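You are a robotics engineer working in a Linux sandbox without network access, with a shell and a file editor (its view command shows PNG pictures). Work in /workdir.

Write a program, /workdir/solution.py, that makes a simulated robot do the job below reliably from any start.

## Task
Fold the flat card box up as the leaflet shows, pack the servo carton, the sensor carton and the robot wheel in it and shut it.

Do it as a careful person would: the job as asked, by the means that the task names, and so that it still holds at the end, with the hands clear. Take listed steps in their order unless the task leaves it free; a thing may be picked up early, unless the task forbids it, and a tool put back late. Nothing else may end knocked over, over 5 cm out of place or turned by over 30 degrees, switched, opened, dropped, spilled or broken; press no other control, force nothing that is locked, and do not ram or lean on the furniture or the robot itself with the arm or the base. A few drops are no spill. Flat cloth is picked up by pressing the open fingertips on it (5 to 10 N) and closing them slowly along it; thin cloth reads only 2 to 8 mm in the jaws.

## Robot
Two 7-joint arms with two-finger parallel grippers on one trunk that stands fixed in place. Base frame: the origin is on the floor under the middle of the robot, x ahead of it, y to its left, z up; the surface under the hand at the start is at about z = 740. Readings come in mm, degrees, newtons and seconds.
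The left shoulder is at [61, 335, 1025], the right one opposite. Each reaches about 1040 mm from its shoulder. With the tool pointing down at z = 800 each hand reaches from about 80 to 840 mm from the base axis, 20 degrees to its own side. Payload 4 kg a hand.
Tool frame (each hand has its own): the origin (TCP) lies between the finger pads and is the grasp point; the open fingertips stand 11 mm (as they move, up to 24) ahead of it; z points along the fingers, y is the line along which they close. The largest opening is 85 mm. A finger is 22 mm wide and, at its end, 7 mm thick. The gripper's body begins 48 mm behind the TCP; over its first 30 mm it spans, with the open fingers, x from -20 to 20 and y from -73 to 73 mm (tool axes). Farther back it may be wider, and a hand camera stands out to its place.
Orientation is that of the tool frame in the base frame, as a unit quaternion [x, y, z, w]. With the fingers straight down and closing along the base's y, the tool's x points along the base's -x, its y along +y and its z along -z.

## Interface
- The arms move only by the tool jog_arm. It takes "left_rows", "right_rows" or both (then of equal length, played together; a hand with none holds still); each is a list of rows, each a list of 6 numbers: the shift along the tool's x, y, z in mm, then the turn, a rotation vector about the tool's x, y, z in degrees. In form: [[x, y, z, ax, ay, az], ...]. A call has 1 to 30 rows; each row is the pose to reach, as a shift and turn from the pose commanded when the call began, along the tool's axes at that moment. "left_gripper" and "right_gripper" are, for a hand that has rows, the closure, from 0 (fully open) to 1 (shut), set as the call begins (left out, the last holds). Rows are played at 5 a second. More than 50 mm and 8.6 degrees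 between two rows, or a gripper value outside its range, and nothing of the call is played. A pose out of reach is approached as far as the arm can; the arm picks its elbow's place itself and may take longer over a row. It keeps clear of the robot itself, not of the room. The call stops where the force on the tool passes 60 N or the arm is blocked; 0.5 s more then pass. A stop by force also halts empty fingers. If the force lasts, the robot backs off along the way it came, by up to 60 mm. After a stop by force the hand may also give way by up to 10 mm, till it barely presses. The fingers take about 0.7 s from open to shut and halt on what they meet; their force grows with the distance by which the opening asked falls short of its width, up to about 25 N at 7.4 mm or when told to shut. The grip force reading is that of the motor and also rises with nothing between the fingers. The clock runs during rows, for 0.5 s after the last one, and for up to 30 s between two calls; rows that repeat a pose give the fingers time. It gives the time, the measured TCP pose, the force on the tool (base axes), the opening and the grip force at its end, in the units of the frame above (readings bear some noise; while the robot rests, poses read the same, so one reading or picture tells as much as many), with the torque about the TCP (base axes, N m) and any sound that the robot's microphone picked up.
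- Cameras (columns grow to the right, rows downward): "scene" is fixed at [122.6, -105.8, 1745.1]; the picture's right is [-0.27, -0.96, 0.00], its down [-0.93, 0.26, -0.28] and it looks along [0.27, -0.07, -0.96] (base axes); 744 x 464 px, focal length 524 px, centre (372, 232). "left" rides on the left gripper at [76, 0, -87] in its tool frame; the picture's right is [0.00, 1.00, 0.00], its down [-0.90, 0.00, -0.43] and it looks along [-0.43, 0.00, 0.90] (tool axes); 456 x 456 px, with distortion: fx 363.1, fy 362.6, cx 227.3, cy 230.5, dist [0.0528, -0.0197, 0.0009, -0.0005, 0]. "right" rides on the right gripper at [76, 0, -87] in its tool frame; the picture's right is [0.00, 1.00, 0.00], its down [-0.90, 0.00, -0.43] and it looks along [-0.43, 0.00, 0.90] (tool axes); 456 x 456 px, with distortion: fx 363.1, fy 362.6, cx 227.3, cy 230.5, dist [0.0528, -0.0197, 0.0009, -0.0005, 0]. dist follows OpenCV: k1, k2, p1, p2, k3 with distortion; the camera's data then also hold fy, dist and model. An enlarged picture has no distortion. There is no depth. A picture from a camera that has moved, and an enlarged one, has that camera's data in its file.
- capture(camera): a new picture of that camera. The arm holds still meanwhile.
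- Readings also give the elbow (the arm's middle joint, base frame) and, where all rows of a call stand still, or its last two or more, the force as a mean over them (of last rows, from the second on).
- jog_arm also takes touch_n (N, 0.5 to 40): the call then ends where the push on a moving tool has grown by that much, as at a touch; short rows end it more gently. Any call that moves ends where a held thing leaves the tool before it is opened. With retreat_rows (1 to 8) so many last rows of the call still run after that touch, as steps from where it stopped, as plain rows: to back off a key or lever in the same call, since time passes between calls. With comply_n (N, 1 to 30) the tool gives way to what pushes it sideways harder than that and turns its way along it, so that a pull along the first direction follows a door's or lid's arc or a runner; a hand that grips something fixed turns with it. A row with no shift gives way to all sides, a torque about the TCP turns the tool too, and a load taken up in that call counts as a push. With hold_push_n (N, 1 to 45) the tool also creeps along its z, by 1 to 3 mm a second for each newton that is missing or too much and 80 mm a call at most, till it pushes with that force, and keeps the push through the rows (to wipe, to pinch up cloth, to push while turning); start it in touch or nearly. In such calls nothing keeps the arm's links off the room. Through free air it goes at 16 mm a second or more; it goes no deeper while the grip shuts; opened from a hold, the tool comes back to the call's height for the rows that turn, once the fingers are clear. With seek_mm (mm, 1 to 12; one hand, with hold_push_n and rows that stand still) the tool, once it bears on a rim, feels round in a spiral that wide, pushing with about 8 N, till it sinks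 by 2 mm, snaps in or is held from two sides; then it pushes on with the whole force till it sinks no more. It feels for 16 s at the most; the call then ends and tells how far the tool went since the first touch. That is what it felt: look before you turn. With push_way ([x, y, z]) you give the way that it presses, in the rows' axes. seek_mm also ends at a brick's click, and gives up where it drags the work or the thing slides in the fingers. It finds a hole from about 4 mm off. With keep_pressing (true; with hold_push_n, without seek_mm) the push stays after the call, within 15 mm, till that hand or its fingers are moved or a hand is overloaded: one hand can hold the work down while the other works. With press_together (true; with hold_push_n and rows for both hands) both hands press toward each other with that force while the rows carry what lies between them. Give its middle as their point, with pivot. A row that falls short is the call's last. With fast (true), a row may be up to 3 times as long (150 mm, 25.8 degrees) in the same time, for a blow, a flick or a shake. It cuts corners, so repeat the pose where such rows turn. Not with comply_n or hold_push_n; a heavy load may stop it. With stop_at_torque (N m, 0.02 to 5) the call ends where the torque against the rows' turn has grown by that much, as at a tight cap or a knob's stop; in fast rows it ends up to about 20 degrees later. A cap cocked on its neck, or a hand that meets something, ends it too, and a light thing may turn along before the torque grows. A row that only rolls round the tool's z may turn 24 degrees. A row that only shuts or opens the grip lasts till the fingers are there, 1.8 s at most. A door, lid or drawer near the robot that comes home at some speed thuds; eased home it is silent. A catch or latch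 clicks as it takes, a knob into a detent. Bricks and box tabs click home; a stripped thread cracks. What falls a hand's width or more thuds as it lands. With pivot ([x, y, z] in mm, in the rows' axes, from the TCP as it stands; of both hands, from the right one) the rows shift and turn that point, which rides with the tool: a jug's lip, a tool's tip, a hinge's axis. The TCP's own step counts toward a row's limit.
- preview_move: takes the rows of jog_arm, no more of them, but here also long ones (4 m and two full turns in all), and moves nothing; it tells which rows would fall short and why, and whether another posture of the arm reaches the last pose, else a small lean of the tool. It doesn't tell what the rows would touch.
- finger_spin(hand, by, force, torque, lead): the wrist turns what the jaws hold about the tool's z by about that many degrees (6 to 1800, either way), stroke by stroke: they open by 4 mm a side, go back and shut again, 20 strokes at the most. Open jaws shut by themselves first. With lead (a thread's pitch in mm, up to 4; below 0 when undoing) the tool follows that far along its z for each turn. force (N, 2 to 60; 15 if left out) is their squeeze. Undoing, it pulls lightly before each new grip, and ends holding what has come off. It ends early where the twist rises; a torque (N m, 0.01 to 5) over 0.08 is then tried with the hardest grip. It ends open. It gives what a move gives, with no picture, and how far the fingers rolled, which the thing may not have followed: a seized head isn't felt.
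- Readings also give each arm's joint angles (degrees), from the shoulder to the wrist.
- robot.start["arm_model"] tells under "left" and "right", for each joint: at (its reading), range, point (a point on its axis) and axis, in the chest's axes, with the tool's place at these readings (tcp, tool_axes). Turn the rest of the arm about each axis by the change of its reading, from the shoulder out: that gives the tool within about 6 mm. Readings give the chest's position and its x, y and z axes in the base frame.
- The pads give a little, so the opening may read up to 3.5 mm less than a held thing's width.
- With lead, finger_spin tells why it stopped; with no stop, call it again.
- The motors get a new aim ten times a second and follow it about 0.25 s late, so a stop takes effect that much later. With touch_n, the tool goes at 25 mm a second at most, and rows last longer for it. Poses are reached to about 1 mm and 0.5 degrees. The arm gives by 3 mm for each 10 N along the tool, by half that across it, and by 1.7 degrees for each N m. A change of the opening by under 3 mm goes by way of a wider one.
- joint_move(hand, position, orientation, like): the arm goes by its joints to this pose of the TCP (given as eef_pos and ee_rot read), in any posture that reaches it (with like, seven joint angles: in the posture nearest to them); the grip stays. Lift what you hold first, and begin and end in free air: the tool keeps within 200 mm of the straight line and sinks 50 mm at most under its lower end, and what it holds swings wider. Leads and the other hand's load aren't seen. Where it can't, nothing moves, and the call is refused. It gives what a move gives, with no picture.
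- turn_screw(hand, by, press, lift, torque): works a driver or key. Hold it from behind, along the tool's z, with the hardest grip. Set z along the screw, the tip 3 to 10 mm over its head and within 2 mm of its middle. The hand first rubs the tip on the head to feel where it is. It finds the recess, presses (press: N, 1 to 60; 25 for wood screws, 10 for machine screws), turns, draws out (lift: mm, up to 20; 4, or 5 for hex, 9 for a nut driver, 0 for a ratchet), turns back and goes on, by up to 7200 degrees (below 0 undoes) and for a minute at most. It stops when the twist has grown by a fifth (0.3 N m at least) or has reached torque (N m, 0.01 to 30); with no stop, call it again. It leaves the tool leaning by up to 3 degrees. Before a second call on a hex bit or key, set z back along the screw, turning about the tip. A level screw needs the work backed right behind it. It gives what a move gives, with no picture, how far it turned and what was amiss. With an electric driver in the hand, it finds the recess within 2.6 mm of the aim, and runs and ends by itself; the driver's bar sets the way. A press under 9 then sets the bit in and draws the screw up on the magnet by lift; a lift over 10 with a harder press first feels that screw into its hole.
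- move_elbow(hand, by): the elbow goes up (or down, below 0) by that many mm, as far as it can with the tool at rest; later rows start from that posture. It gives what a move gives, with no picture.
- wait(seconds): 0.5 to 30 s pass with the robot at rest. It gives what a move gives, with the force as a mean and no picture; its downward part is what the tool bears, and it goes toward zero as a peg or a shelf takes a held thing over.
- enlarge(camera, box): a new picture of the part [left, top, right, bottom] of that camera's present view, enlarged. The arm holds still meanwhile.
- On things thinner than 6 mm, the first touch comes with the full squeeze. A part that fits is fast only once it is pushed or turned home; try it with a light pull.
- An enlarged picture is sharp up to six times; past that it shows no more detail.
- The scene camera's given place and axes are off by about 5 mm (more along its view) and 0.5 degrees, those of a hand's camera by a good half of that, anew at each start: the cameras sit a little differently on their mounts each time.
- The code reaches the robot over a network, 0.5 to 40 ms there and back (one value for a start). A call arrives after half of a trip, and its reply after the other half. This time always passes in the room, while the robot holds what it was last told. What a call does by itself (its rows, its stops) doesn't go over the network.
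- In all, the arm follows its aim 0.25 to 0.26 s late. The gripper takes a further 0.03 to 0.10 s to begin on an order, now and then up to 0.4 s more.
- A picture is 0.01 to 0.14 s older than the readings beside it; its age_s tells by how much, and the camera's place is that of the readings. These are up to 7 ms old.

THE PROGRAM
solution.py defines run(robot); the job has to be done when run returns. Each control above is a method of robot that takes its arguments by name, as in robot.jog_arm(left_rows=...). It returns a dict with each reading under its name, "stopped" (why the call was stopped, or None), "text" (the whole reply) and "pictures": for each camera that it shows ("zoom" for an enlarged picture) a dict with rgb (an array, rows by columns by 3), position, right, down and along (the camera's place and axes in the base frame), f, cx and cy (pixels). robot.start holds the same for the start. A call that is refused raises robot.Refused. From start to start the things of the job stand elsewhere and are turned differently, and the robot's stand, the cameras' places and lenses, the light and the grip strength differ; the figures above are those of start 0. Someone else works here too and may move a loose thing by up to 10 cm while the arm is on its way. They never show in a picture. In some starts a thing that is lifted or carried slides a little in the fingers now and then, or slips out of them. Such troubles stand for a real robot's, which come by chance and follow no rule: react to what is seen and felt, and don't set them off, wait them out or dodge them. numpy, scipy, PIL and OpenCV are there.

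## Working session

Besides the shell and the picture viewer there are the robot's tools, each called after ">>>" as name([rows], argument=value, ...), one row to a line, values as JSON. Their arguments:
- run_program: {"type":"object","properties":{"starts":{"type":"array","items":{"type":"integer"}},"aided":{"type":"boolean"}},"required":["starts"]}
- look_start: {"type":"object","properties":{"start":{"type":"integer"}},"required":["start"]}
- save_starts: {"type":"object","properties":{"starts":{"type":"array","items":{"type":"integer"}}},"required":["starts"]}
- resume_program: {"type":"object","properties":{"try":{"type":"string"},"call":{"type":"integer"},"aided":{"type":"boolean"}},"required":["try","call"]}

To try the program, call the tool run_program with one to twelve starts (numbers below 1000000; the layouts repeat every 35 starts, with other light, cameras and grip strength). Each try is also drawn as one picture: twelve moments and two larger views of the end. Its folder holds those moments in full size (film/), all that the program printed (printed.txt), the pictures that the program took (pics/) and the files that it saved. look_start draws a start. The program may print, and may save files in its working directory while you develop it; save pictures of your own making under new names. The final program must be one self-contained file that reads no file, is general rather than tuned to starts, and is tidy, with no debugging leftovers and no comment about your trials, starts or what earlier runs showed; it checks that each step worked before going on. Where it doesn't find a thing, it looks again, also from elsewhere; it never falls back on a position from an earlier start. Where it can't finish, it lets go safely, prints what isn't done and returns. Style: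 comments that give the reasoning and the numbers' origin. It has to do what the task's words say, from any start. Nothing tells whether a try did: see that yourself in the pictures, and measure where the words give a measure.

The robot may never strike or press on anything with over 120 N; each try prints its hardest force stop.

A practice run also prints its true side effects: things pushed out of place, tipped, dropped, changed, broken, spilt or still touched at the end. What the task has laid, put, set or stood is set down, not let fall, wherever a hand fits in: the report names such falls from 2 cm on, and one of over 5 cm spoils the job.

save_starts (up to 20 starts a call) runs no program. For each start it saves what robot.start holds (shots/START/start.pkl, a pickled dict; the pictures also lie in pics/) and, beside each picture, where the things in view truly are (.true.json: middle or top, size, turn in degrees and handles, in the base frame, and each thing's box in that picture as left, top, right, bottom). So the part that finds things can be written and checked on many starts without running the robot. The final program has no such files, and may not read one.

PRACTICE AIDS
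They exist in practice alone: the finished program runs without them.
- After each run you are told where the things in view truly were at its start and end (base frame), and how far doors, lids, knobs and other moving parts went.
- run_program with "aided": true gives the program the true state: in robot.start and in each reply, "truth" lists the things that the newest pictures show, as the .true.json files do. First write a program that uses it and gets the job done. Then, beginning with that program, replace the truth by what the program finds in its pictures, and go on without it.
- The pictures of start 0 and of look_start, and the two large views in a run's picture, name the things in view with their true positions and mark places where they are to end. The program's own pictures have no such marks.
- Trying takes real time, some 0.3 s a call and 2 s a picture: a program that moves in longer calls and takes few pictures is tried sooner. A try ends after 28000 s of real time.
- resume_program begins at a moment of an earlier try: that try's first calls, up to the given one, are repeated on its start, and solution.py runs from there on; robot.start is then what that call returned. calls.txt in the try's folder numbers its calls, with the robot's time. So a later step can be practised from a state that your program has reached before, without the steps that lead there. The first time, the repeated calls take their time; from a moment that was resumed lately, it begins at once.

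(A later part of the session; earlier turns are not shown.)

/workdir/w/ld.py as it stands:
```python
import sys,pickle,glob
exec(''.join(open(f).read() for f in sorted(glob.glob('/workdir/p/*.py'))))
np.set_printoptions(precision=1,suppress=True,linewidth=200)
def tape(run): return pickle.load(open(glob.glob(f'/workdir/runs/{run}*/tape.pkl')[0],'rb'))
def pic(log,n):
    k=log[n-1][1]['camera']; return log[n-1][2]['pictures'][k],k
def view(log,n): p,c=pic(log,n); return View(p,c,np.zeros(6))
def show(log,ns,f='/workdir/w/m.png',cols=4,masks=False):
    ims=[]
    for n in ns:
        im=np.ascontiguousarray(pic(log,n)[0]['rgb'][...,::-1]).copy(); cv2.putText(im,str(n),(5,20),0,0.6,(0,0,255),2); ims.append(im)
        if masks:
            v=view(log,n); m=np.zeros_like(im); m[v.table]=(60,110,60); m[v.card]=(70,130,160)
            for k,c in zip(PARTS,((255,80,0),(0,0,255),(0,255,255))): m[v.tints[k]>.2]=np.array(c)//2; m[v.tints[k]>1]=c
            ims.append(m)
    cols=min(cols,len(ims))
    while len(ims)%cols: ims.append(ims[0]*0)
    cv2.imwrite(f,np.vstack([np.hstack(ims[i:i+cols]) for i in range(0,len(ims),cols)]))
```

```bash
cd /workdir && cat p/d_arms.py p/e_plan.py
```

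```text
# ---------------------------------------------------------------- the arms

TIP = 24.0         # the shut fingertips stand this far ahead of the TCP
TIP_HALF = 11.0    # and are twice this long along the tool's x
OPENING = 85.0
WRIST = 310.0      # the wrist's middle lies this far behind the TCP
REACH = (272, 712)  # span of the wrist from the shoulder: elbow limit and full stretch, less a margin
ABOVE = 80.0       # fingertip height that clears upright walls
HOVER = 140.0      # TCP height for the last look at a part; the picture then spans 10 cm round it

# How the arm gives under load, fitted to commanded and measured poses: rad per N mm at each joint,
# mm per N along the tool's axes, and rad per N mm at the tool (the task's 1.7 degrees per N m).
JOINT_GIVE = 1e-6 * vec(0.95, 1.05, 1.0, 0.8, 1.05, 1.6, 0.0)
TOOL_GIVE = vec(0.19, 0.19, 0.29)
TOOL_TWIST = 28.5e-6

# Where a point of the tool is to be, the tool's axes, that point (tool frame), and the force that
# is expected on it there.
Spot = namedtuple("Spot", "place axes point load", defaults=(np.zeros(3), np.zeros(3)))


def fingertips_ahead(width):
    """How far the fingertips stand ahead of the TCP; each finger swings on a link of 57 mm."""
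    return TIP + 57.15 * (np.sqrt(1 - (width / 114.3 - 0.103) ** 2) - 0.9947)


def pointing_down(camera, lean=(0, 0)):
    """Tool axes with the camera on this side, and the top leaning by (x, y) degrees."""
    x = vec(*camera, 0)
    axes = np.column_stack([x, np.cross((0, 0, -1), x), (0, 0, -1)])
    return turn((-lean[1], lean[0], 0), np.hypot(*lean)) @ axes if np.any(lean) else axes


def rotation_between(axes, other):
    """Rotation vector from one set of axes to another, in the axes of the first."""
    return Rotation.from_matrix(axes.T @ other).as_rotvec()


class Hand:
    """One arm: its kinematics, its latest readings, and the pose it was last told to take."""

    def __init__(self, name, start):
        model, chest = start["arm_model"][name], np.array(start["chest position"])
        self.name = name
        self.model_angles, self.limits = np.array(model["at"]), np.array(model["range"])
        self.pivots, self.hinges = np.array(model["point"]) + chest, np.array(model["axis"], float)
        self.model_tool = np.array(model["tcp"]) + chest, Rotation.from_matrix(np.array(model["tool_axes"]).T).as_matrix()
        self.shoulder = self.pivots[1]
        self.read(start)
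        self.aim = self.pose

    def read(self, reply):
        name = self.name
        self.pose = np.array(reply[f"{name}_eef_pos"]), Rotation.from_quat(reply[f"{name}_ee_rot"]).as_matrix()
        self.force = np.array(reply.get(f"{name}_mean force", reply[f"{name}_ft_force"]))
        self.width = reply[f"{name}_gripper_width"]
        self.angles = np.array(reply[f"{name}_joint angles"])

    @property
    def camera_yaw(self):
        return np.degrees(np.arctan2(self.aim[1][1, 0], self.aim[1][0, 0]))

    def forward(self, angles):
        """The tool's place and axes at these joint angles, and the Jacobian there."""
        rotation, shift, pivots, hinges = np.eye(3), np.zeros(3), [], []
        for pivot, hinge, angle in zip(self.pivots, self.hinges, angles - self.model_angles):
            pivots.append(rotation @ pivot + shift)
            hinges.append(rotation @ hinge)
            rotation = rotation @ turn(hinge, angle)
            shift = pivots[-1] - rotation @ pivot
        place = rotation @ self.model_tool[0] + shift
        return place, rotation @ self.model_tool[1], np.vstack([np.cross(hinges, place - pivots).T, np.transpose(hinges)])

    def solve(self, angles, place, axes):
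        """Joint angles for a pose, found from these with the third joint left as it is; or None."""
        scale = vec(1, 1, 1, 300, 300, 300)  # a radian counts as much as 300 mm
        for _ in range(40):
            at, at_axes, jacobian = self.forward(angles)
            error = scale * np.r_[place - at, at_axes @ rotation_between(at_axes, axes)]
            if np.linalg.norm(error) < 0.3:
                return angles
            jacobian = scale[:, None] * jacobian * (np.arange(7) != 2)
            step = np.degrees(jacobian.T @ np.linalg.solve(jacobian @ jacobian.T + 100 * np.eye(6), error))
            angles = angles + step * min(1, 15 / abs(step).max())
        return None

    def posture(self, place, axes):
        """Joint angles with the elbow up and a little outward, which leaves room for the other arm."""
        side = 1 if self.name == "left" else -1
        wrist = place - WRIST * axes[:, 2] - self.shoulder
        swing = np.degrees(np.arctan2(-side * wrist[1], wrist[0]))
        roll = wrap(-np.degrees(np.arctan2(side * axes[1, 0], axes[0, 0])) - swing)
        best = (-np.inf, None)
        for elbow in (-20, -35, -5, -50, 10):
            angles = self.solve(vec(swing + 0.6 * elbow, 40, elbow, 85, -0.6 * elbow, 55, roll), place, axes)
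            if angles is not None:
                angles[6] = wrap(angles[6])
                margin = np.minimum(angles - self.limits[:, 0], self.limits[:, 1] - angles)
                if margin[3] > 0 and np.delete(margin, 3).min() > 15:  # the elbow's bend is not free
                    return angles
                if margin.min() > best[0]:
                    best = (margin.min(), angles)
        return best[1]

    def upright(self, place, camera_yaw):
        """Tool axes pointing down, leaning just enough to keep the wrist within its reach."""
        outward = place[:2] - self.shoulder[:2]
        span, rise = np.linalg.norm(outward), place[2] + WRIST - self.shoulder[2]
        shift = np.clip(span, *np.sqrt(np.maximum(np.square(REACH) - rise ** 2, 0))) - span
        return pointing_down(heading(camera_yaw), outward / span * np.degrees(shift / WRIST))

    def command_for(self, spot):
        """The pose to command so that the tool, giving under the spot's load, comes to the spot."""
        place = spot.place - spot.axes @ spot.point
        if not spot.load.any():
            return place, spot.axes
        angles = self.solve(self.angles, place, spot.axes)
        jacobian = self.forward(self.angles if angles is None else angles)[2]
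        wrench = np.r_[spot.load, np.cross(spot.axes @ spot.point, spot.load)]
        give = jacobian @ (JOINT_GIVE * (jacobian.T @ wrench))
        give += np.r_[spot.axes @ (TOOL_GIVE * (spot.load @ spot.axes)), TOOL_TWIST * wrench[3:]]
        return place - give[:3], Rotation.from_rotvec(-give[3:]).as_matrix() @ spot.axes


class Arms:
    """Moves both hands through spots of the base frame, and takes pictures."""

    def __init__(self, robot):
        self.robot = robot
        self.hands = {name: Hand(name, robot.start) for name in ("left", "right")}
        self.mounts = {camera: np.zeros(6) for camera in self.hands}
        self.heard = ""

    def __getitem__(self, name):
        return self.hands[name]

    def call(self, control, **arguments):
        try:
            reply = getattr(self.robot, control)(**arguments)
        except self.robot.Refused as refusal:
            raise Snag(f"{control} was refused: {refusal}") from None
        if "left_eef_pos" in reply:
            for hand in self.hands.values():
                hand.read(reply)
        self.heard += str(reply.get("heard", ""))
        return reply

    def view(self, camera):
        return View(self.call("capture", camera=camera)["pictures"][camera], camera, self.mounts[camera])

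    def swing(self, name, spot):
        """Go by the joints. Long turns by rows let the posture drift into a joint's limit."""
        hand = self.hands[name]
        place, axes = hand.command_for(spot)
        angles = hand.posture(place, axes)
        if angles is None:
            raise Snag(f"the {name} hand cannot reach {place.round()}")
        reply = self.call("joint_move", hand=name, position=place.tolist(),
                          orientation=Rotation.from_matrix(axes).as_quat().tolist(), like=angles.tolist())
        hand.aim = hand.pose if reply["stopped"] else (place, axes)
        if reply["stopped"]:
            raise Snag(reply["stopped"])

    def move(self, speed=200.0, dwell=0.0, width=None, touch=None, carrying=False, slack=4.0, **ways):
        """Lead each named hand through its list of spots, in step, at up to speed mm/s.

        width is the opening for those hands, slack how far they may fall short where an arm is at
        its limit or would meet the other. Gives True if the move ended early at a touch.
        """
        paths = {name: [self.hands[name].aim] for name in ways}
        for leg in range(max(map(len, ways.values()))):
            ends = {name: self.hands[name].command_for(way[min(leg, len(way) - 1)]) for name, way in ways.items()}
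            legs = {name: (*paths[name][-1], place - paths[name][-1][0], rotation_between(paths[name][-1][1], axes))
                    for name, (place, axes) in ends.items()}
            # Rows come five a second and may turn 8.6 degrees; 6 leaves room to go on after a stop.
            count = max(max(np.linalg.norm(shift) * 5 / speed, np.degrees(np.linalg.norm(spin)) / 6, 1)
                        for _, _, shift, spin in legs.values())
            for share in np.linspace(0, 1, int(np.ceil(count)) + 1)[1:]:
                for name, (place, axes, shift, spin) in legs.items():
                    paths[name].append((place + shift * share, axes @ Rotation.from_rotvec(spin * share).as_matrix()))
        paths = {name: path[1:] + path[-1:] * round(dwell * 5) for name, path in paths.items()}
        options = {} if touch is None else {"touch_n": touch}
        if width is not None:
            options.update({f"{name}_gripper": 1 - width / OPENING for name in ways})
        return self.play(paths, options, carrying, slack)

    def play(self, paths, options, carrying, slack):
        stops = 0
        while any(paths.values()):
            rows = {}
            for name, path in paths.items():
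                place, axes = self.hands[name].aim
                rows[f"{name}_rows"] = [np.r_[(p - place) @ axes, np.degrees(rotation_between(axes, a))].tolist()
                                        for p, a in path[:30]]
            reply = self.call("jog_arm", **rows, **options)
            stop, played = reply["stopped"], 30
            short = {}
            for name, path in paths.items():
                hand, aim = self.hands[name], path[:30][-1]
                short[name] = np.linalg.norm(aim[0] - hand.pose[0]) * (f"{name} hand out of reach" in reply["text"])
                hand.aim = hand.pose if stop or short[name] > 4 else aim
            if not stop and max(short.values()) > slack:
                raise Snag(f"the {max(short, key=short.get)} hand fell short")
            if stop and "as much as was asked" in stop:
                return True
            if stop:
                # Card that slides between open fingers is reported like a dropped thing: go on.
                stops += 1
                if carrying or "left the tool" not in stop or stops > 3:
                    raise Snag(stop)
                row = re.search(r"row (\d+)", stop)
                played = int(row.group(1)) - 1 if row else 0
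            paths = {name: path[played:] for name, path in paths.items()}
        return False

    def stay(self, name, width, dwell=0.2):
        self.move(width=width, dwell=dwell, **{name: [Spot(*self.hands[name].aim)]})

    def lift(self, height):
        """Raise the hands straight up until their TCPs are at least this far over the table."""
        aims = {name: hand.aim for name, hand in self.hands.items()}
        ways = {name: [Spot(vec(*place[:2], TABLE_Z + height), axes)]
                for name, (place, axes) in aims.items() if place[2] < TABLE_Z + height - 2}
        if ways:
            self.move(speed=150, slack=20, **ways)

    def hover(self, **spots):
        """Take both hands, open, to spots well over the table: up, across in step, then round."""
        goals = {name: self.hands[name].command_for(spot) for name, spot in spots.items()}
        away = [name for name, (place, axes) in goals.items() if np.linalg.norm(place - self.hands[name].aim[0]) > 15
                or np.linalg.norm(rotation_between(axes, self.hands[name].aim[1])) > 0.1]
        self.lift(HOVER + 30)
        ways = {}
        for name, (place, _) in goals.items():
            hand = self.hands[name]
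            ways[name] = [Spot(place, hand.upright(place, hand.camera_yaw)) if name in away else Spot(*hand.aim)]
        self.move(width=OPENING, slack=np.inf, **ways)
        for name in away:
            self.swing(name, spots[name])


# ---------------------------------------------------------------- where to work and to set things down

BLANK_MIDDLE = (0.0, 60.0)
BLANK_RIM = np.concatenate([samples[::2, 0, :2] for samples in EDGE_SAMPLES.values()] + FLAT_BLANK)
PANEL_MIDDLES = {name: (outline.min(axis=0) + outline.max(axis=0)) / 2 for name, outline in zip(PANELS, FLAT_BLANK)
                 if np.ptp(outline, axis=0).min() > 2 * TIP_HALF}

# Places of the box frame that the folding needs. Wrists: (x, y, height) at each hand's extremes.
WRISTS = {"left": [(165, 0, 334), (-150, -100, 356), (0, -420, 255), (150, 215, 334), (-60, 0, 334),
                   (55, 205, 534), (0, 110, 500)],
          "right": [(-165, 0, 334), (-116, 0, 534), (150, 100, 356), (-150, 215, 334), (0, 350, 334),
                    (0, 295, 277)]}
PRESSED = [(75, 65), (-75, 65), (75, -65), (-75, -65), (0, -120), (55, 215), (-55, 215)]
LIFTED_EDGES = [(144.7, 0), (-144.7, 0), (0, -FRONT_EDGE), (131.7, 215), (-131.7, 215), (0, 332.5)]
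# The far hand's camera reaches 258 mm out, but 100 mm up, where the leaflet has leaned 45 mm back.
HAND_ROOM = [(-215, -45), (-215, 45), (-202, 170), (-202, 260), (-180, -110), (-180, 110), (0, 380)]
FINGER_ROOM = [rectangle(-172, 172, -16, 16), rectangle(-160, 160, 199, 231), rectangle(-16, 16, -222, 360)]

# Outline of the gripper's body and camera in the tool's (x, y), from the task's figures.
HAND_OUTLINE = [(20, 73), (-20, 73), (-20, -73), (20, -73), (-48, 0), (70, 48), (70, -48), (100, 25), (100, -25)]
FINGER_THICKNESS = 13.0
GRASP_SLACK = 14.0  # the jaws open this much wider than a part: five times the error of sight
GRASP_YAWS = (-170, 110)  # the left hand can turn its camera through these without unwinding its wrist


def part_outline(name, pose=(0, 0, 0)):
    length, width, _ = PARTS[name]
    if name == WHEEL:
        return placed(heading(np.arange(0, 360, 20)).T * length / 2, pose)
    return placed(edge_samples(rectangle(-length / 2, length / 2, -width / 2, width / 2), 8.0)[:, 0, :2], pose)


def jaws_outline(span, pose=(0, 0, 0)):
    """What the open fingers cover when they take a thing that is span wide between them."""
    half = (span + GRASP_SLACK) / 2 + FINGER_THICKNESS
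    return placed(rectangle(-TIP_HALF, TIP_HALF, -half, half), pose)


class Table:
    """Maps of the table: how far each cell lies inside its edges, and how far from foreign things."""

    def __init__(self, views, box, parts, shoulders):
        self.box, self.shoulders = box, shoulders
        own = box.outlines() + [np.insert(part_outline(name, pose), 2, TABLE_Z + z, axis=1)
                                for name, pose in parts.items() for z in np.linspace(0, PARTS[name][2], 4)]
        green, bare = np.zeros(MAP_SHAPE, np.uint8), np.zeros(MAP_SHAPE, bool)
        for view in views:
            green |= view.from_above(view.table) > 0.9
            # Shrinking each view's free part keeps thin leads on the map though the views differ a little.
            free = view.table | cv2.dilate(view.silhouette(own), np.ones((13, 13), np.uint8))
            bare |= view.from_above(cv2.erode(free, np.ones((5, 5), np.uint8))) > 0.9
        _, labels, stats, _ = cv2.connectedComponentsWithStats(cv2.morphologyEx(green, cv2.MORPH_OPEN, np.ones((3, 3), np.uint8)))
        cells = MAP_POINTS[(labels > 0) & (stats[labels, cv2.CC_STAT_AREA] > 300)]
        if not len(cells):
            raise Snag("the table is not in sight")
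        top = on_map([cv2.convexHull(cells.astype(np.float32))[:, 0]])  # the hull spans what covers it
        self.inside = distance_to(~top) - distance_to(top)
        foreign = cv2.morphologyEx(((self.inside > 20) & ~bare).astype(np.uint8), cv2.MORPH_OPEN, np.ones((3, 3), np.uint8))
        # A wall with a ledge stands behind the table, so its back 80 mm are out of bounds too.
        back = (self.inside < 80) & (np.gradient(cv2.blur(self.inside, (5, 5)), CELL, axis=1) < -0.6)
        blocked = (foreign > 0) | back
        self.room = distance_to(blocked | (np.linalg.norm(MAP_POINTS, axis=2) < 60))  # with the robot's own column
        # Up to this x the left hand can turn any way: its outline reaches 103 mm from its axis.
        self.aisle = MAP_POINTS[blocked & (MAP_POINTS[..., 1] > -250)][:, 0].min(initial=900) - 110

    def work_flaws(self, poses):
        """By how many mm in all the box at these poses misses what the folding needs."""
        flaws = excess(20 - read_map(self.inside, placed(PRESSED, poses)))
        flaws += excess(5 - read_map(self.room, placed(HAND_ROOM, poses))) * 3
        flaws += excess(20 - read_map(self.room, placed(BLANK_RIM[::12], poses)))
        # A finger lifts an edge from the table's level, so the table's own edge must not be just there.
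        inside = read_map(self.inside, placed(LIFTED_EDGES, poses))
        flaws += excess(np.minimum(14 - inside, inside + 18))
        for name, wrists in WRISTS.items():
            wrists, shoulder = np.array(wrists, float), self.shoulders[name]
            span = np.hypot(np.linalg.norm(placed(wrists[:, :2], poses) - shoulder[:2], axis=-1), TABLE_Z + wrists[:, 2] - shoulder[2])
            flaws += excess(REACH[0] - span) + excess(span - REACH[1])
        return flaws

    def work_places(self):
        """Poses for the box, best first: square to the robot, its floor midway between the shoulders."""
        poses = np.stack(np.meshgrid(np.arange(320, 580, 6.0), np.arange(-60, 90, 6.0), np.arange(140, 221, 4.0)), -1).reshape(-1, 3)
        # The flaws at nearby poses count too, as the blank is slid only to within a few mm.
        flaws = sum(self.work_flaws(poses + (dx, dy, 0)) for dx, dy in ((6, 0), (-6, 0), (0, 6), (0, -6))) / 4
        cost = flaws + 0.3 * abs(poses[:, 2] - 180) + 0.05 * abs(poses[:, 1] - 10) + 0.02 * abs(poses[:, 0] - 400)
        chosen = []
        for pose in poses[np.argsort(cost)[:600]]:
            if all(np.linalg.norm(pose[:2] - other[:2]) > 15 for other in chosen):
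                chosen.append(pose)
        return chosen

    def slide_tips(self, poses, places):
        """At which of these places the left and the right fingertip best press to slide the blank, and their flaws."""
        paths = placed(places, poses)
        flaws = excess(np.stack([25 - read_map(self.inside, paths).min(axis=0),
                                 100 - read_map(self.room, paths).min(axis=0)], axis=1))
        left, right = (flaws + np.maximum(np.linalg.norm(paths - shoulder[:2], axis=2).max(axis=0) - 690, 0)
                       for shoulder in self.shoulders.values())
        # The hands stay side by side. The table's friction acts at a pressed panel's corners, so
        # fingertips that are close together lack the leverage to turn the blank.
        abreast = (paths[:, :, None, 1] - paths[:, None, :, 1]).min(axis=0)
        apart = np.linalg.norm(places[:, None] - places, axis=2)
        flaws = left[:, None] + right + np.maximum(170 - abreast, 0) + 0.05 * np.maximum(380 - apart, 0)
        pair = np.unravel_index(np.argmin(flaws - 0.001 * abreast), flaws.shape)
        return places[list(pair)], flaws[pair]

    def slide_step(self, pose, goal):
        """The next stretch of a slide: the poses on it, and the two fingertips' places on the blank."""
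        def middle(of):
            return placed([BLANK_MIDDLE], of)[0]

        shift, spin = middle(goal) - middle(pose), wrap(goal[2] - pose[2])
        most = min(1, 40 / max(abs(spin), 1), 250 / max(np.linalg.norm(shift), 1))
        least_room = min(20, read_map(self.room, placed(BLANK_RIM, [pose, goal])).min())
        raised = self.box.raised()
        places = np.array([place for name, place in PANEL_MIDDLES.items() if name not in raised or name == "floor"])
        options = []
        for share in most * vec(1, 0.6, 0.3, 0):
            for detour in range(0 if share else 40, 200, 10):  # toward the robot, away from the leaflet
                along = np.linspace(0, 1, 12)[:, None]
                yaws = pose[2] + spin * share * along
                middles = middle(pose) + (shift * share - (detour, 0)) * along
                poses = np.hstack([placed([np.negative(BLANK_MIDDLE)], np.hstack([middles, yaws]))[:, 0], yaws])
                tips, flaw = self.slide_tips(poses, places)
                flaw += excess(least_room - read_map(self.room, placed(BLANK_RIM, poses)).min(axis=1))
                options.append((10 * flaw + detour + 200 * (1 - share / most), poses, tips))
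        return min(options, key=lambda option: option[0])[1:]

    def swept(self, pose, goal):
        """Distance to all that the blank passes over on its way, and that the fingers need there."""
        outlines = [placed(outline, goal) for outline in FLAT_BLANK + FINGER_ROOM]
        for _ in range(12):
            poses, _ = self.slide_step(pose, goal)
            outlines += [placed(outline, pose) for pose in poses for outline in FLAT_BLANK]
            pose = poses[-1]
            if gap(pose, goal) < 2:
                break
        return distance_to(cv2.morphologyEx(on_map(outlines).astype(np.uint8), cv2.MORPH_CLOSE, np.ones((5, 5), np.uint8)) > 0)

    def grasp_flaws(self, name, span, poses, parts):
        """By how many mm the hand, at a part (x, y, yaw of the camera), comes too near other things."""
        walls = distance_to(on_map(self.box.raised().values()))
        others = distance_to(on_map([part_outline(other, pose) for other, pose in parts.items() if other != name]))
        jaws = jaws_outline(span)
        flaws = excess(12 - read_map(np.minimum(walls, others), placed(np.concatenate([jaws, jaws * (1, 0.75)]), poses)))
        # With a wall between its fingers the hand would carry the box off.
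        between = np.concatenate([jaws * (1, share) for share in np.linspace(0, 1, 12)])
        flaws = np.where(read_map(walls, placed(between, poses)).min(axis=-1) < CELL, np.inf, flaws)
        for share in (0, 0.33, 0.67):  # at the part, and on its way out to the aisle
            on_way = np.array(poses, float)
            on_way[..., 0] -= share * np.maximum(on_way[..., 0] - self.aisle, 0)
            flaws += excess(12 - read_map(self.room, placed(HAND_OUTLINE, on_way)))
        return flaws

    def best_grasp(self, name, parts):
        """The flaws of the best way to take a part, the camera's yaw, and the span of the jaws.

        A carton is taken by its ends only if its sides are hemmed in.
        """
        (x, y, yaw), (length, width, _) = parts[name], PARTS[name]
        ways = [(width, np.arange(-150.0, 91, 15), 0)] if name == WHEEL else [
            (width, wrap(yaw + vec(0, 180)), 0), (length, wrap(yaw + vec(90, 270)), 20)]
        options = []
        for span, yaws, penalty in ways:
            poses = np.array([(x, y, yaw) for yaw in yaws if GRASP_YAWS[0] <= yaw <= GRASP_YAWS[1]])
            flaws = self.grasp_flaws(name, span, poses, parts) + penalty
            best = np.argmin(flaws + 0.01 * abs(abs(poses[:, 2]) - 90))  # it is packed at a yaw of +-90
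            options.append((flaws[best], poses[best, 2], span))
        return min(options)

    def parking(self, name, span, parts, swept, yaw=0.0):
        """The hand's pose for setting a part down clear of the blank and of the others, and its flaws."""
        shoulder, width = self.shoulders["left"], PARTS[name][1]
        cells = MAP_POINTS[::2, ::2][((self.inside > 28) & (swept > 28) & (self.room > 28))[::2, ::2]]
        cells = cells[np.linalg.norm(cells - shoulder[:2], axis=1) < REACH[1] + 30]
        if not len(cells):
            return None, np.inf
        poses = np.concatenate([np.insert(cells, 2, angle, axis=1) for angle in range(-150, 91, 30)])
        flaws, lying = self.grasp_flaws(name, span, poses, parts), poses
        if span != width:  # the next time it has to be taken by its sides
            lying = poses + (0, 0, 90)
            flaws += np.minimum(*[self.grasp_flaws(name, width, poses + (0, 0, quarter), parts) for quarter in (90, -90)])
        taken = distance_to(on_map([outline for other, pose in parts.items() if other != name
                                    for outline in (part_outline(other, pose), jaws_outline(PARTS[other][1], pose))]))
        rim = placed(part_outline(name), lying)
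        for distances, margin in ((self.inside, 12), (swept, 20), (self.room, 12), (taken, 16)):
            flaws += np.maximum(margin - read_map(distances, rim).min(axis=1), 0) * 2
        # Filling the room from its far left leaves most for the next part. The table's very edge,
        # the arm's full stretch and a long turn from the grasp's yaw are second best.
        reach = np.linalg.norm(poses[:, :2] - shoulder[:2], axis=1)
        best = np.argmin(flaws - 0.01 * (poses[:, 0] + poses[:, 1]) + 0.05 * np.maximum(reach - 670, 0)
                         + 0.04 * np.maximum(65 - read_map(self.inside, poses), 0) + 0.003 * abs(poses[:, 2] - yaw))
        return poses[best], flaws[best]

    def next_in_the_way(self, parts, swept, margin=12):
        """Of the parts that the blank or the fingers would meet, the one that is easiest to take."""
        names = [name for name, pose in parts.items() if read_map(swept, part_outline(name, pose)).min() < margin]
        return min(names, key=lambda name: self.best_grasp(name, parts)[0], default=None)

    def choose_work_place(self, pose, parts):
        """The best of the work places that leave room for the parts."""
        options = []
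        for goal in self.work_places()[:8]:
            swept, after, flaws = self.swept(pose, goal), dict(parts), self.work_flaws(goal)
            for _ in parts:
                name = self.next_in_the_way(after, swept)
                if name and flaws < np.inf:
                    after[name], flaw = self.parking(name, PARTS[name][1], after, swept)
                    flaws += flaw
                    if after[name] is None:
                        break
            options.append((flaws + 2 * len(options), goal))
            if flaws < 4:
                break
        return min(options, key=lambda option: option[0])[1]
```

```bash
cd /workdir && cat w/tl.py; cat w/te.py; ls runs | tail -20; nproc
```

```text
# tl.py RUNGLOB [thr]: rerun recorded looks with the present code, starting from the true state before
exec(open('/workdir/w/ld.py').read())
thr=float(sys.argv[2]) if len(sys.argv)>2 else 6
class A:
    def __init__(s,log,rec): s.log,s.n,s.m=log,rec['n'],rec['mounts']; s.hands=['left','right']
    def view(s,c): s.n+=1; p,k=pic(s.log,s.n); return View(p,k,s.m[k].copy())
    def swing(s,*a): raise Snag('lookout')
_f=fit_box; Q=[0]
def fit_box(*a,**k): Q[0]=_f(*a,**k); return Q[0]
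for r in sorted(glob.glob(f'/workdir/runs/{sys.argv[1]}/looks.pkl')):
    st,log=pickle.load(open(r.replace('looks','tape'),'rb')); L=pickle.load(open(r,'rb')); worst=np.zeros(3); qs=[]; prev=None
    for rec in L:
        sc=Scene(A(log,rec)); sc.note_parts=lambda v:None; sc.box=Box((0,0,0)); sc.box.state.update(rec['known'])
        if prev: sc.box.state.update(prev['truth'])
        prev=rec
        try: sc.look(*rec['goals'])
        except Snag as e: print(r[14:-10],rec['n'],e); continue
        b=sc.box; e=np.r_[b.pose[:2]-rec['tpose'][:2],wrap(b.pose[2]-rec['tpose'][2])]; worst=np.maximum(worst,abs(e)); qs.append(Q[0])
        bad=['%s %.0f/%.0f'%(n,b.state[n],rec['truth'].get(n,0)) for n in dict.fromkeys(n for g in rec['goals'] for n in g) if abs(b.state[n]-rec['truth'].get(n,0))>thr]
        if bad or abs(e).max()>2: print('  ',r[14:-10],rec['n'],e,'q%.2f'%Q[0],*bad)
    print(r[14:-10],'worst',worst,'min q %.2f'%min(qs))
exec(open('/workdir/w/ld.py').read())
for r in sorted(glob.glob('/workdir/runs/05[1]*/looks.pkl')+glob.glob('/workdir/runs/049*/looks.pkl')):
    st,log=pickle.load(open(r.replace('looks','tape'),'rb')); L=pickle.load(open(r,'rb'))
    i=[k for k,x in enumerate(L) if x['goals'] and 'near front ear' in list(x['goals'][0])[0]][0]; out=[]
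    for rec in (L[i-1],L[i]):
        V=[View(*pic(log,rec['n']+j),None) for j in (1,2)]
        for v in V: v.mount=rec['mounts'][v.camera]
        b=Box((0,0,0)); b.state.update(rec['est']); b.state.update({k:v for k,v in rec['truth'].items()})
        o=[]
        for ear in [k for k in PANELS if 'ear' in k.split()]:
            a=np.array([agreement(b,V,{ear:x}) for x in (-35,-10,14,39,63,88)]); a-=a[-1]
            o.append('%4d'%a[0] if rec is not L[i] else '%4d/%d'%(a[:4].max(),a[4]))
        out.append(' '.join(o))
    print(r[-12:-10],' | '.join(out))
048_start31
049_start15
049_start22
049_start25
049_start31
049_start33
049_start34
050_start22
051_start35
051_start36
051_start38
051_start39
051_start42
051_start43
051_start44
051_start45
051_start46
051_start47
051_start48
051_start65
2
```

```bash
cd /workdir && sed -n '/##### fold the wings/,$p' runs/051_start35/log.txt | cut -c1-200 | head -190
```

```text
##### fold the wings in
#287 t544 hover<stand_by L[  0.  -99.8 229.9] F[-0.2  0.4  0.1] w85 R[  0.  230.3 229.9] F[ 0.2 -0.5 -0.4] w85
#288 t558 swing<hover L[   0.2 -100.2  230.2] F[ 0.1 -0.4 -0.9] w85 [ 19  19 -23  95   8  67 136]
#289 t564 swing<hover R[ -0.1 229.9 230.4] F[-0.5 -0.2  1.1] w85 [ -3  10 -21 106   4  64 -18]
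#290 t567 fold_pair<fold_wings L[149.  215.9 139.5] F[-0.5 -0.2 -0.8] w0 R[-57.  249.7 139.2] F[-0.5 -0.4 -0.3] w0
#291 t568 pinned<fold_pair R[-57.8 218.9  15.6] F[0.6 0.4 0.2] w0
#292 t570 pinned<fold_pair R[-57.2 215.7   2.4] F[-2.1  0.5 29.6] w0
#293 t571 pry<bend L[145.  214.5   6.7] F[-0.1  0.   1.1] w0
#294 t572 pry<bend L[145.7 215.3  -0.3] F[-0.3 -1.1  5.5] w0
#295 t574 pry<bend L[143.4 215.5   0. ] F[11.5  0.4  2.6] w0
#296 t577 pry<bend L[147.9 214.8   5.1] F[-0.4  0.6 -0.3] w0 nw 1
#297 t578 pry<bend L[147.4 215.3   0. ] F[ 0.1 -0.9  2.5] w0
#298 t579 pry<bend L[143.4 215.8   0. ] F[11.9  0.   3. ] w0
#299 t582 pry<bend L[132.  215.8  30.1] F[8.1 0.7 1.6] w0 nw 43
#300 t584 pry<bend L[148.8 215.1   8.2] F[-0.7 -0.3 -0.5] w0 nw 19
#301 t584 bend<fold_pair L[148.6 215.    2.9] F[-0.7  0.4  0.9] w0
#302 t591 bend<fold_pair L[ 60.9 216.2   7.7] F[ 2.7 -1.5  7.1] w0 nw 172
#303 t595 bend<fold_pair L[ 60.9 216.2   7.7] F[ 2.5 -1.4  6.8] w0
#304 t598 bend<fold_pair L[128.3 214.1  80.7] F[ 0.5 -0.3  0.3] w0 nw 100
#305 t599 pinned<fold_pair R[-56.8 218.   12. ] F[ 0.2 -0.   0.7] w0
#306 t600 pinned<fold_pair R[-56.7 233.6  79. ] F[0.4 0.2 0.6] w0
#307 t602 fold_pair<fold_wings L[ 55.3 181.8 140.3] F[ 0.2 -0.2 -0.2] w0 R[-148.5  216.6  139. ] F[-0.8  0.6  0.1] w0
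#308 t603 pinned<fold_pair L[ 58.8 211.9  14.7] F[ 1.7 -0.3 -0.5] w0
#309 t605 pinned<fold_pair L[ 57.7 215.8   2.6] F[-0.2  1.2 31.3] w0
#310 t607 pry<bend R[-145.1  216.8    8.1] F[ 1.3  0.3 -0.4] w0
#311 t608 pry<bend R[-147.   217.2   -0.2] F[ 0.7 -0.   3. ] w0
#312 t609 pry<bend R[-142.2  215.7    0. ] F[-10.7   0.7   2.5] w0 fs 89
#313 t611 pry<bend R[-146.2  214.8    5.8] F[ 0.7  0.3 -0.7] w0 fw 1
#314 t612 pry<bend R[-145.7  215.     0.1] F[1.4 0.5 4.1] w0
#315 t613 pry<bend R[-142.2  215.4   -0.2] F[-10.8   0.7   3.7] w0
#316 t617 pry<bend R[-131.   215.4   29.2] F[-8.3  0.3  1.5] w0 fw 42
#317 t618 pry<bend R[-147.5  215.7    9.4] F[-0.7  0.9  0.5] w0 fw 18
#318 t619 bend<fold_pair R[-147.8  215.4    3.3] F[0.  0.4 0.1] w0
#319 t626 bend<fold_pair R[-60.8 214.8   7.5] F[-0.3 -1.4 10.3] w0 fw 172
#320 t630 bend<fold_pair R[-60.8 214.8   7.5] F[-0.6 -1.4 10.5] w0
#321 t632 bend<fold_pair R[-127.3  215.6   81.1] F[ 0.2  0.3 -0.7] w0 fw 100
#322 t634 pinned<fold_pair L[ 57.5 213.7  11.1] F[0.7 0.1 0.2] w0
#323 t635 pinned<fold_pair L[ 58.  194.4  80.4] F[-0.5  0.4  0.1] w0
#324 t636 lift<hover L[ 56.9 194.1 146.7] F[-0.2  0.6  0.3] w0 R[-128.1  215.8  146.7] F[-0.9 -0.4 -0.4] w0
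#325 t639 hover<stand_by L[ -1.3 -98.4 228.8] F[-0.4 -0.3 -0.9] w85 R[ -0.7 230.3 230.7] F[-0.6 -0.1  0. ] w85
#326 t653 swing<hover L[  -0.6 -100.   230.2] F[-0.6  0.4 -0.5] w85 [  22   18  -18   95    6   67 -132]
#327 t658 swing<hover R[  0.2 230.3 229.2] F[ 0.7 -0.7 -0.3] w85 [  -2   10  -19  106    4   64 -108]
== look pose [396.6 -12.6 180.1] err [-0.6 -0.6  0.1] q 0.99 fw 89/90 wt 89/90 iw 90/89 bw 38/35 ns 93/91 nw 104/100 nbe 87/89 nfe 78/90 fs 91/89 fw 102/100 fbe 89/90 ffe 90/90 til 35/35 ser[-0.7 -6.2
##### fold the flap in
#330 t659 hover<stand_by L[ -0.5 -99.7 230.2] F[ 0.1 -0.1  0.1] w85 R[ -1.1 230.8 229.2] F[ 0.2 -0.2  0.3] w85
#331 t662 fold_flap<fold L[  0.4 181.1 169. ] F[ 0.5 -0.3 -0.5] w0 R[  0.8 348.5 169.5] F[ 0.2 -0.6 -0.4] w0
#332 t664 pinned<fold_flap L[  0.5 179.8  15.1] F[ 0.5 -0.8  0.2] w0
#333 t666 pinned<fold_flap L[  1.  178.5   2.1] F[ 1.7 -2.1 36.7] w0
#334 t668 pry<bend R[  0.4 348.9   7.8] F[ 0.9  0.1 -0.1] w0
#335 t669 pry<bend R[  0.5 348.4   0. ] F[ 0.8 -0.5  3.8] w0
#336 t671 pry<bend R[  0.5 344.4  -0.2] F[ 1.4 13.4  5. ] w0
#337 t673 pry<bend R[ -0.3 348.7   6.2] F[0.8 0.6 1.4] w0 fla 1
#338 t674 pry<bend R[ -0.9 348.5  -0.1] F[ 0.2 -0.7  4.8] w0
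#339 t675 pry<bend R[ -1.  344.3  -0.2] F[ 0.2 10.1  6.8] w0
#340 t678 pry<bend R[ -1.  333.6  29.4] F[-0.8  7.   1.2] w0 fla 42
#341 t680 pry<bend R[ -1.  351.    9.1] F[ 0.1 -0.1 -0.5] w0 fla 18
#342 t680 bend<fold_flap R[ -1.4 351.4   3.3] F[-0.1  0.   0. ] w0
#343 t687 bend<fold_flap R[ -0.2 282.5  32.2] F[0.  3.1 0.2] w0 fla 119
#344 t689 bend<fold_flap R[ -0.2 282.4  32.2] F[0.  3.1 0. ] w0
#345 t691 bend<fold_flap R[ -0.2 329.3  79.8] F[-1.   0.2 -0.3] w0 fla 67
#346 t692 pinned<fold_flap L[  0.2 180.3  10.3] F[-0.3  0.9  0.2] w0
#347 t694 pinned<fold_flap L[ -1.  179.5  80. ] F[-0.7  0.3 -0.8] w0
#348 t696 lift<hover L[ -0.1 180.3 145.7] F[ 0.1 -0.1  0.6] w0 R[  1.7 328.6 145.4] F[0.5 0.6 0.2] w0
#349 t698 hover<stand_by L[  -0.6 -100.6  229.9] F[0.3 0.2 0. ] w85 R[ -0.6 230.5 229.6] F[-0.3  0.1 -0.1] w85
#350 t700 swing<hover L[ -0.1 -99.8 229.7] F[ 0.1 -0.5  0.2] w85 [  22   19  -19   95    7   67 -133]
#351 t701 swing<hover R[  0.2 229.9 229.7] F[0.  0.8 0.2] w85 [  -4   10  -21  107    4   64 -109]
== look pose [396.6 -13.7 180.2] err [-0.6  0.5  0.2] q 1.0 fw 89/90 wt 89/90 iw 90/89 bw 37/35 fla 65/67 ns 93/91 nw 104/100 nbe 87/89 nfe 78/90 fs 91/89 fw 102/100 fbe 89/90 ffe 90/90 til 34/35 ser[
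##### set the tray on its floor
#354 t702 hover<stand_by L[  -0.1 -100.8  229.8] F[0.1 0.2 0.2] w85 R[  0.3 228.9 229.8] F[ 0.1 -0.  -0.2] w85
#355 t703 lower_tray<_run_code L[ -0.8 -21.6 169.2] F[ 0.3 -0.4  0.6] w0
#356 t707 lower_tray<_run_code L[ -0.  -80.   56.8] F[ 0.2  0.  -0.1] w0 til 0
#357 t708 lift<hover L[  0.5 -79.  147.7] F[0.3 0.3 0. ] w0
#358 t710 hover<stand_by L[ -1.5 -98.6 229.4] F[ 0.4  0.1 -1. ] w85 R[  0.2 229.  229.7] F[-0.  -0.4  1.3] w85
#359 t710 swing<hover L[  -0.1 -100.6  230.1] F[-0.6  0.1  0.4] w85 [  21   19  -20   95    7   67 -133]
== look pose [396.6 -13.2 180.3] err [-0.6  0.2  0.3] q 0.98 fw 89/90 wt 89/90 iw 90/89 bw 37/35 fla 65/67 ns 93/91 nw 104/100 nbe 87/89 nfe 78/90 fs 91/89 fw 102/100 fbe 89/90 ffe 90/90 ser[-0.7 -6.2
##### pack the parts
#362 t712 hover<stand_by L[  -0.3 -100.   230.1] F[-0.2 -0.  -0.4] w85 R[  0.7 229.5 229.7] F[ 0.1 -0.1  0.1] w85
== look pose [396.7 -13.2 180.3] err [-0.7  0.2  0.3] q 0.98 fw 89/90 wt 89/90 iw 90/89 bw 37/35 fla 65/67 ns 93/91 nw 104/100 nbe 87/89 nfe 78/90 fs 91/89 fw 102/100 fbe 89/90 ffe 90/90 ser[-0.7 -6.2
#365 t712 withdraw<approach L[  -0.2 -100.   230.1] F[ 0.2 -0.1  0.1] w85
#366 t714 swing<approach L[-134.1  -76.5  229.7] F[0.6 0.1 0.3] w85 [  18   36  -22   69   13   78 -128] bw 36
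#367 t716 approach<bring L[-231.4  -75.8  117.3] F[-0.2  0.7  0.5] w85
#368 t717 stay<sees L[-230.8  -76.3  115.4] F[ 0.2 -0.2  0. ] w85
== sees pose [396.7 -13.2 180.3] err [-0.7  0.2  0.3] q 0.98 fw 89/90 wt 89/90 iw 90/89 bw 37/36 fla 65/67 ns 93/91 nw 104/100 nbe 87/89 nfe 78/90 fs 91/89 fw 102/100 fbe 89/90 ffe 90/90 ser[-0.9 -2.6
#370 t718 take<bring L[-233.6  -74.    63. ] F[ 0.7 -0.2  1.3] w69
#371 t721 take<bring L[-233.3  -72.8    5.4] F[-0.6 -1.1  0.6] w69
#372 t722 stay<take L[-233.2  -72.7    5.7] F[ 0.2 -0.2  1.3] w54
#373 t726 carry<bring L[ 1.2 39.1 82.1] F[-0.5 -0.6  0. ] w54
#374 t730 set_down<bring L[ 0.  38.8  8.9] F[-0.2  0.2 -0.3] w54 stopped in row 3 (left hand): the force on the tool changed by as much as was asked; the commanded pose now lies on the row's line, as 
#375 t731 stay<bring L[ 0.  38.8  8.9] F[ 0.1 -0.3  0.2] w65
#376 t732 lift<bring L[  1.5  37.9 117.1] F[ 0.3 -0.2 -0.3] w65
#377 t733 stay<sees L[  1.4  38.  116.9] F[ 0.   0.  -0.3] w85
== sees pose [396.7 -13.2 180.3] err [-0.7  0.2  0.3] q 0.98 fw 89/90 wt 89/90 iw 90/89 bw 37/36 fla 65/67 ns 93/91 nw 104/100 nbe 87/89 nfe 78/90 fs 91/89 fw 102/100 fbe 89/90 ffe 90/90 ser[-0.9 -2.6
#379 t735 withdraw<bring L[ -1.1  37.  230.9] F[ 0.6  0.7 -1.1] w85
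#380 t736 hover<stand_by L[  -0.  -100.5  230. ] F[ 0.7 -0.5 -0.1] w85 R[  0.8 229.5 229.7] F[ 0.2 -1.1  0.7] w85
#381 t737 swing<hover L[   0.1 -100.3  229.8] F[0.4 0.9 0. ] w85 [  20   19  -21   95    8   67 -134]
== look pose [397.  -13.3 180.3] err [-1.   0.3  0.3] q 0.97 fw 89/90 wt 89/90 iw 90/89 bw 37/36 fla 65/67 ns 93/91 nw 104/100 nbe 87/89 nfe 78/90 fs 91/89 fw 102/100 fbe 89/90 ffe 90/90 ser[-0.9 -2.6
#384 t738 withdraw<approach L[   0.4 -100.5  229.9] F[-0.2  0.2  0.1] w85
#385 t744 swing<approach L[-134.  -157.   230.1] F[ 0.1  0.7 -0.2] w85 [  9  31 -20  77  10  74 -35]
#386 t745 approach<bring L[-216.7 -158.   114.4] F[ 0.1  0.5 -0.8] w85
#387 t746 stay<sees L[-216.8 -158.1  115.2] F[-0.2  0.3  0.1] w85
== sees pose [397.  -13.3 180.3] err [-1.   0.3  0.3] q 0.97 fw 89/90 wt 89/90 iw 90/89 bw 37/36 fla 65/67 ns 93/91 nw 104/100 nbe 87/89 nfe 78/90 fs 91/89 fw 102/100 fbe 89/90 ffe 90/90 ser[-5.2 -1.2
#389 t747 take<bring L[-217.  -154.5   61.5] F[-0.8  0.   1.2] w50
#390 t750 take<bring L[-216.  -152.7    4.5] F[0.5 0.2 0.5] w50
#391 t752 stay<take L[-216.  -152.6    4.6] F[-0.  -0.   0.2] w36
#392 t757 carry<bring L[ 37.3 -26.9  78.5] F[0.4 1.  0. ] w36
#393 t761 set_down<bring L[ 38.9 -27.1   7.4] F[-0.5  0.   0.8] w36 stopped in row 3 (left hand): the force on the tool changed by as much as was asked; the commanded pose now lies on the row's line, 
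#394 t762 stay<bring L[ 38.8 -26.9   6.4] F[-0.2 -0.1  0.3] w46
#395 t764 lift<bring L[ 38.  -27.  116.1] F[ 0.2  0.7 -0.2] w46
#396 t765 stay<sees L[ 38.  -27.1 116.1] F[-0.   0.1 -0.1] w85
== sees pose [397.  -13.3 180.3] err [-1.   0.3  0.3] q 0.97 fw 89/90 wt 89/90 iw 90/89 bw 37/36 fla 65/67 ns 93/91 nw 104/100 nbe 87/89 nfe 78/90 fs 91/89 fw 102/100 fbe 89/90 ffe 90/90 ser[-5.2 -1.2
#398 t766 withdraw<bring L[ 38.5 -28.2 229.3] F[-0.1  0.2 -0.7] w85
#399 t767 hover<stand_by L[  -0.5 -101.1  229.8] F[-0.  -0.4 -0.4] w85 R[  1.  229.4 229.7] F[-0.  -1.1  0.1] w85
#400 t776 swing<hover L[  0.2 -99.9 229.9] F[ 0.2 -0.3 -0.1] w85 [  22   19  -19   95    6   67 -132]
== look pose [396.4 -13.2 180.4] err [-0.4  0.3  0.4] q 0.98 fw 89/90 wt 89/90 iw 90/89 bw 37/36 fla 65/67 ns 93/91 nw 104/100 nbe 87/89 nfe 78/90 fs 91/89 fw 102/100 fbe 89/90 ffe 90/90 ser[-5.2 -1.2
#403 t778 withdraw<approach L[ -0.6 -99.9 229.8] F[-0.4 -0.2  0.1] w85
#404 t779 swing<approach L[-134.6 -152.4  229.8] F[-0.  -1.1  0. ] w85 [  10   31  -20   76   11   74 -122]
#405 t781 approach<bring L[-300.4 -150.5  115. ] F[0.1 0.1 0.6] w85
#406 t782 stay<sees L[-300.1 -150.9  115.5] F[-0.2 -0.1  0. ] w85
== sees pose [396.4 -13.2 180.4] err [-0.4  0.3  0.4] q 0.98 fw 89/90 wt 89/90 iw 90/89 bw 37/36 fla 65/67 ns 93/91 nw 104/100 nbe 87/89 nfe 78/90 fs 91/89 fw 102/100 fbe 89/90 ffe 90/90 sen[-0.6 -3.2
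#408 t783 take<bring L[-306.5 -153.2   61.1] F[ 0.4 -0.3  1.4] w58
#409 t786 take<bring L[-304.  -152.6    4.9] F[ 0.3 -0.4 -0.3] w58
#410 t788 stay<take L[-304.1 -152.6    5. ] F[-0.  -0.3  0.4] w44
#411 t791 carry<bring L[-34.4 -28.3  81.4] F[-0.5  0.1 -0.5] w44
#412 t795 set_down<bring L[-34.5 -29.3   8. ] F[-0.  -0.3  1. ] w44 stopped in row 3 (left hand): the force on the tool changed by as much as was asked; the commanded pose now lies on the row's line, 
#413 t796 stay<bring L[-34.5 -29.3   8. ] F[-0.1  0.   0. ] w54
#414 t798 lift<bring L[-34.8 -29.8 114.4] F[ 0.7 -0.1 -0.3] w54
#415 t799 stay<sees L[-34.8 -29.8 114.5] F[ 0.1 -0.1  0.1] w85
== sees pose [396.4 -13.2 180.4] err [-0.4  0.3  0.4] q 0.98 fw 89/90 wt 89/90 iw 90/89 bw 37/36 fla 65/67 ns 93/91 nw 104/100 nbe 87/89 nfe 78/90 fs 91/89 fw 102/100 fbe 89/90 ffe 90/90 ser[ 0.1 -2.7
#417 t800 withdraw<bring L[-34.4 -30.4 229.4] F[-0.  -0.3 -0.2] w85
#418 t801 hover<stand_by L[   2.2 -101.9  227.2] F[-0.3 -1.   0.9] w85 R[  0.8 229.5 229.7] F[-0.6  0.2  0. ] w85
#419 t802 swing<hover L[   0.  -100.4  230.1] F[ 0.   0.6 -0.6] w85 [  22   18  -18   95    6   67 -132]
== look pose [396.6 -13.4 180.3] err [-0.6  0.4  0.3] q 0.97 fw 89/90 wt 89/90 iw 90/89 bw 37/36 fla 65/67 ns 93/91 nw 104/100 nbe 87/89 nfe 78/90 fs 91/89 fw 102/100 fbe 89/90 ffe 90/90 ser[ 1.  -4.4
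##### shut the lid
#422 t803 hover<stand_by L[   0.1 -100.4  230.1] F[-0.3 -0.   0.3] w85 R[  1.  229.4 229.7] F[ 0.  -0.1  0.1] w85
#423 t806 shut_lid<_run_code L[ -0.1 -70.5  97.1] F[ 1.1 -0.   0.3] w0 R[ -1.6 280.4  94. ] F[-0.2 -0.6 -0.3] w0
#424 t806 pinned<shut_lid L[  0.9 -79.4  74.2] F[-0.1  0.2  0.7] w0
#425 t808 pinned<shut_lid L[  0.4 -69.2  62.2] F[ 0.2  0.1 25.5] w0
#426 t811 shut_lid<_run_code R[  0.8 169.4 169.6] F[ 0.3 -0.   0.1] w0 lid 3
#427 t814 shut_lid<_run_code R[ -0.4  93.4 132.9] F[1.2 0.1 0.1] w0 bw 86 lid 5
#428 t817 shut_lid<_run_code R[-0.8 51.7 80.2] F[-1.   0.8  2.7] w0 bw 90 lid 53 nbe 90
#429 t818 pinned<shut_lid L[  0.9 -76.6  70.1] F[0.4 0.3 0.1] w0
#430 t819 pinned<shut_lid L[  0.3 -90.5  87.1] F[-0.1  0.  -0.3] w0
#431 t820 shut_lid<_run_code L[   0.3 -125.8  107.7] F[-0.5  0.   0.4] w0
#432 t821 shut_lid<_run_code L[   0.5 -121.2  102.1] F[-0.1  0.5  0.4] w0 R[-1.5 49.1 69.6] F[1.  0.3 3.4] w0 lid 67
#433 t824 shut_lid<_run_code L[  0.2 -74.8  81.5] F[ 0.4 -1.2  1.6] w0 bw 89 lid 70 fla 106
#434 t826 shut_lid<_run_code L[ -0.2 -79.8  61.8] F[ 0.2 -2.6 -0.3] w0 R[-1.7 47.1 65.1] F[ 1.2  4.  13.5] w0 bw 90 lid 78 fla 105
#435 t828 shut_lid<_run_code L[  -0.3 -101.3  117.3] F[-0.1  0.2 -0.1] w0 lid 90 fla 90
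#436 t830 shut_lid<_run_code L[ -0.5 -73.  109.8] F[ 0.3 -0.   0.5] w0 R[-2.  46.3 59.1] F[ 1.   1.8 14.1] w0 fs 90 lid 92 fla 88
#437 t836 shut_lid<_run_code L[  0.8 -73.6  55.5] F[ 0.5 -0.8 10.4] w0
#438 t839 shut_lid<_run_code L[  0.8 -73.6  55.5] F[ 0.4 -0.8 10.2] w0
#439 t841 shut_lid<_run_code L[ -0.2 -71.7  90.8] F[ 0.2 -0.1  0. ] w0 R[-0.6 53.5 83.8] F[-0.  -0.8 -0.3] w0 lid 93 fla 87
#440 t842 lift<hover L[ -0.5 -70.3 145.8] F[ 0.5 -0.6  0.1] w0 R[ -1.1  54.  150.9] F[-0.1  0.  -0.2] w0
#441 t844 hover<stand_by L[  -0.6 -101.4  230. ] F[-0.3 -0.2  0.1] w85 R[  1.6 228.9 229.8] F[1.7 0.2 0.7] w85
#442 t845 swing<hover L[  -0.2 -100.4  229.8] F[0.4 0.7 0.3] w85 [  21   18  -19   95    7   67 -133]
#443 t846 swing<hover R[  0.2 230.  229.7] F[-0.1  0.  -0.2] w85 [  -1   10  -18  106    4   64 -108]
== look pose [396.3 -12.3 180.3] err [-0.3 -0.7  0.3] q 0.99 fw 89/90 wt 89/90 iw 90/89 bw 90/90 lid 87/93 fla 88/87 ns 93/91 nw 104/100 nbe 87/90 nfe 78/90 fs 91/90 fw 102/100 fbe 89/90 ffe 90/90 ser
##### take the hands away
!!! The box is folded, packed and shut.
cpu 12.051353721
```

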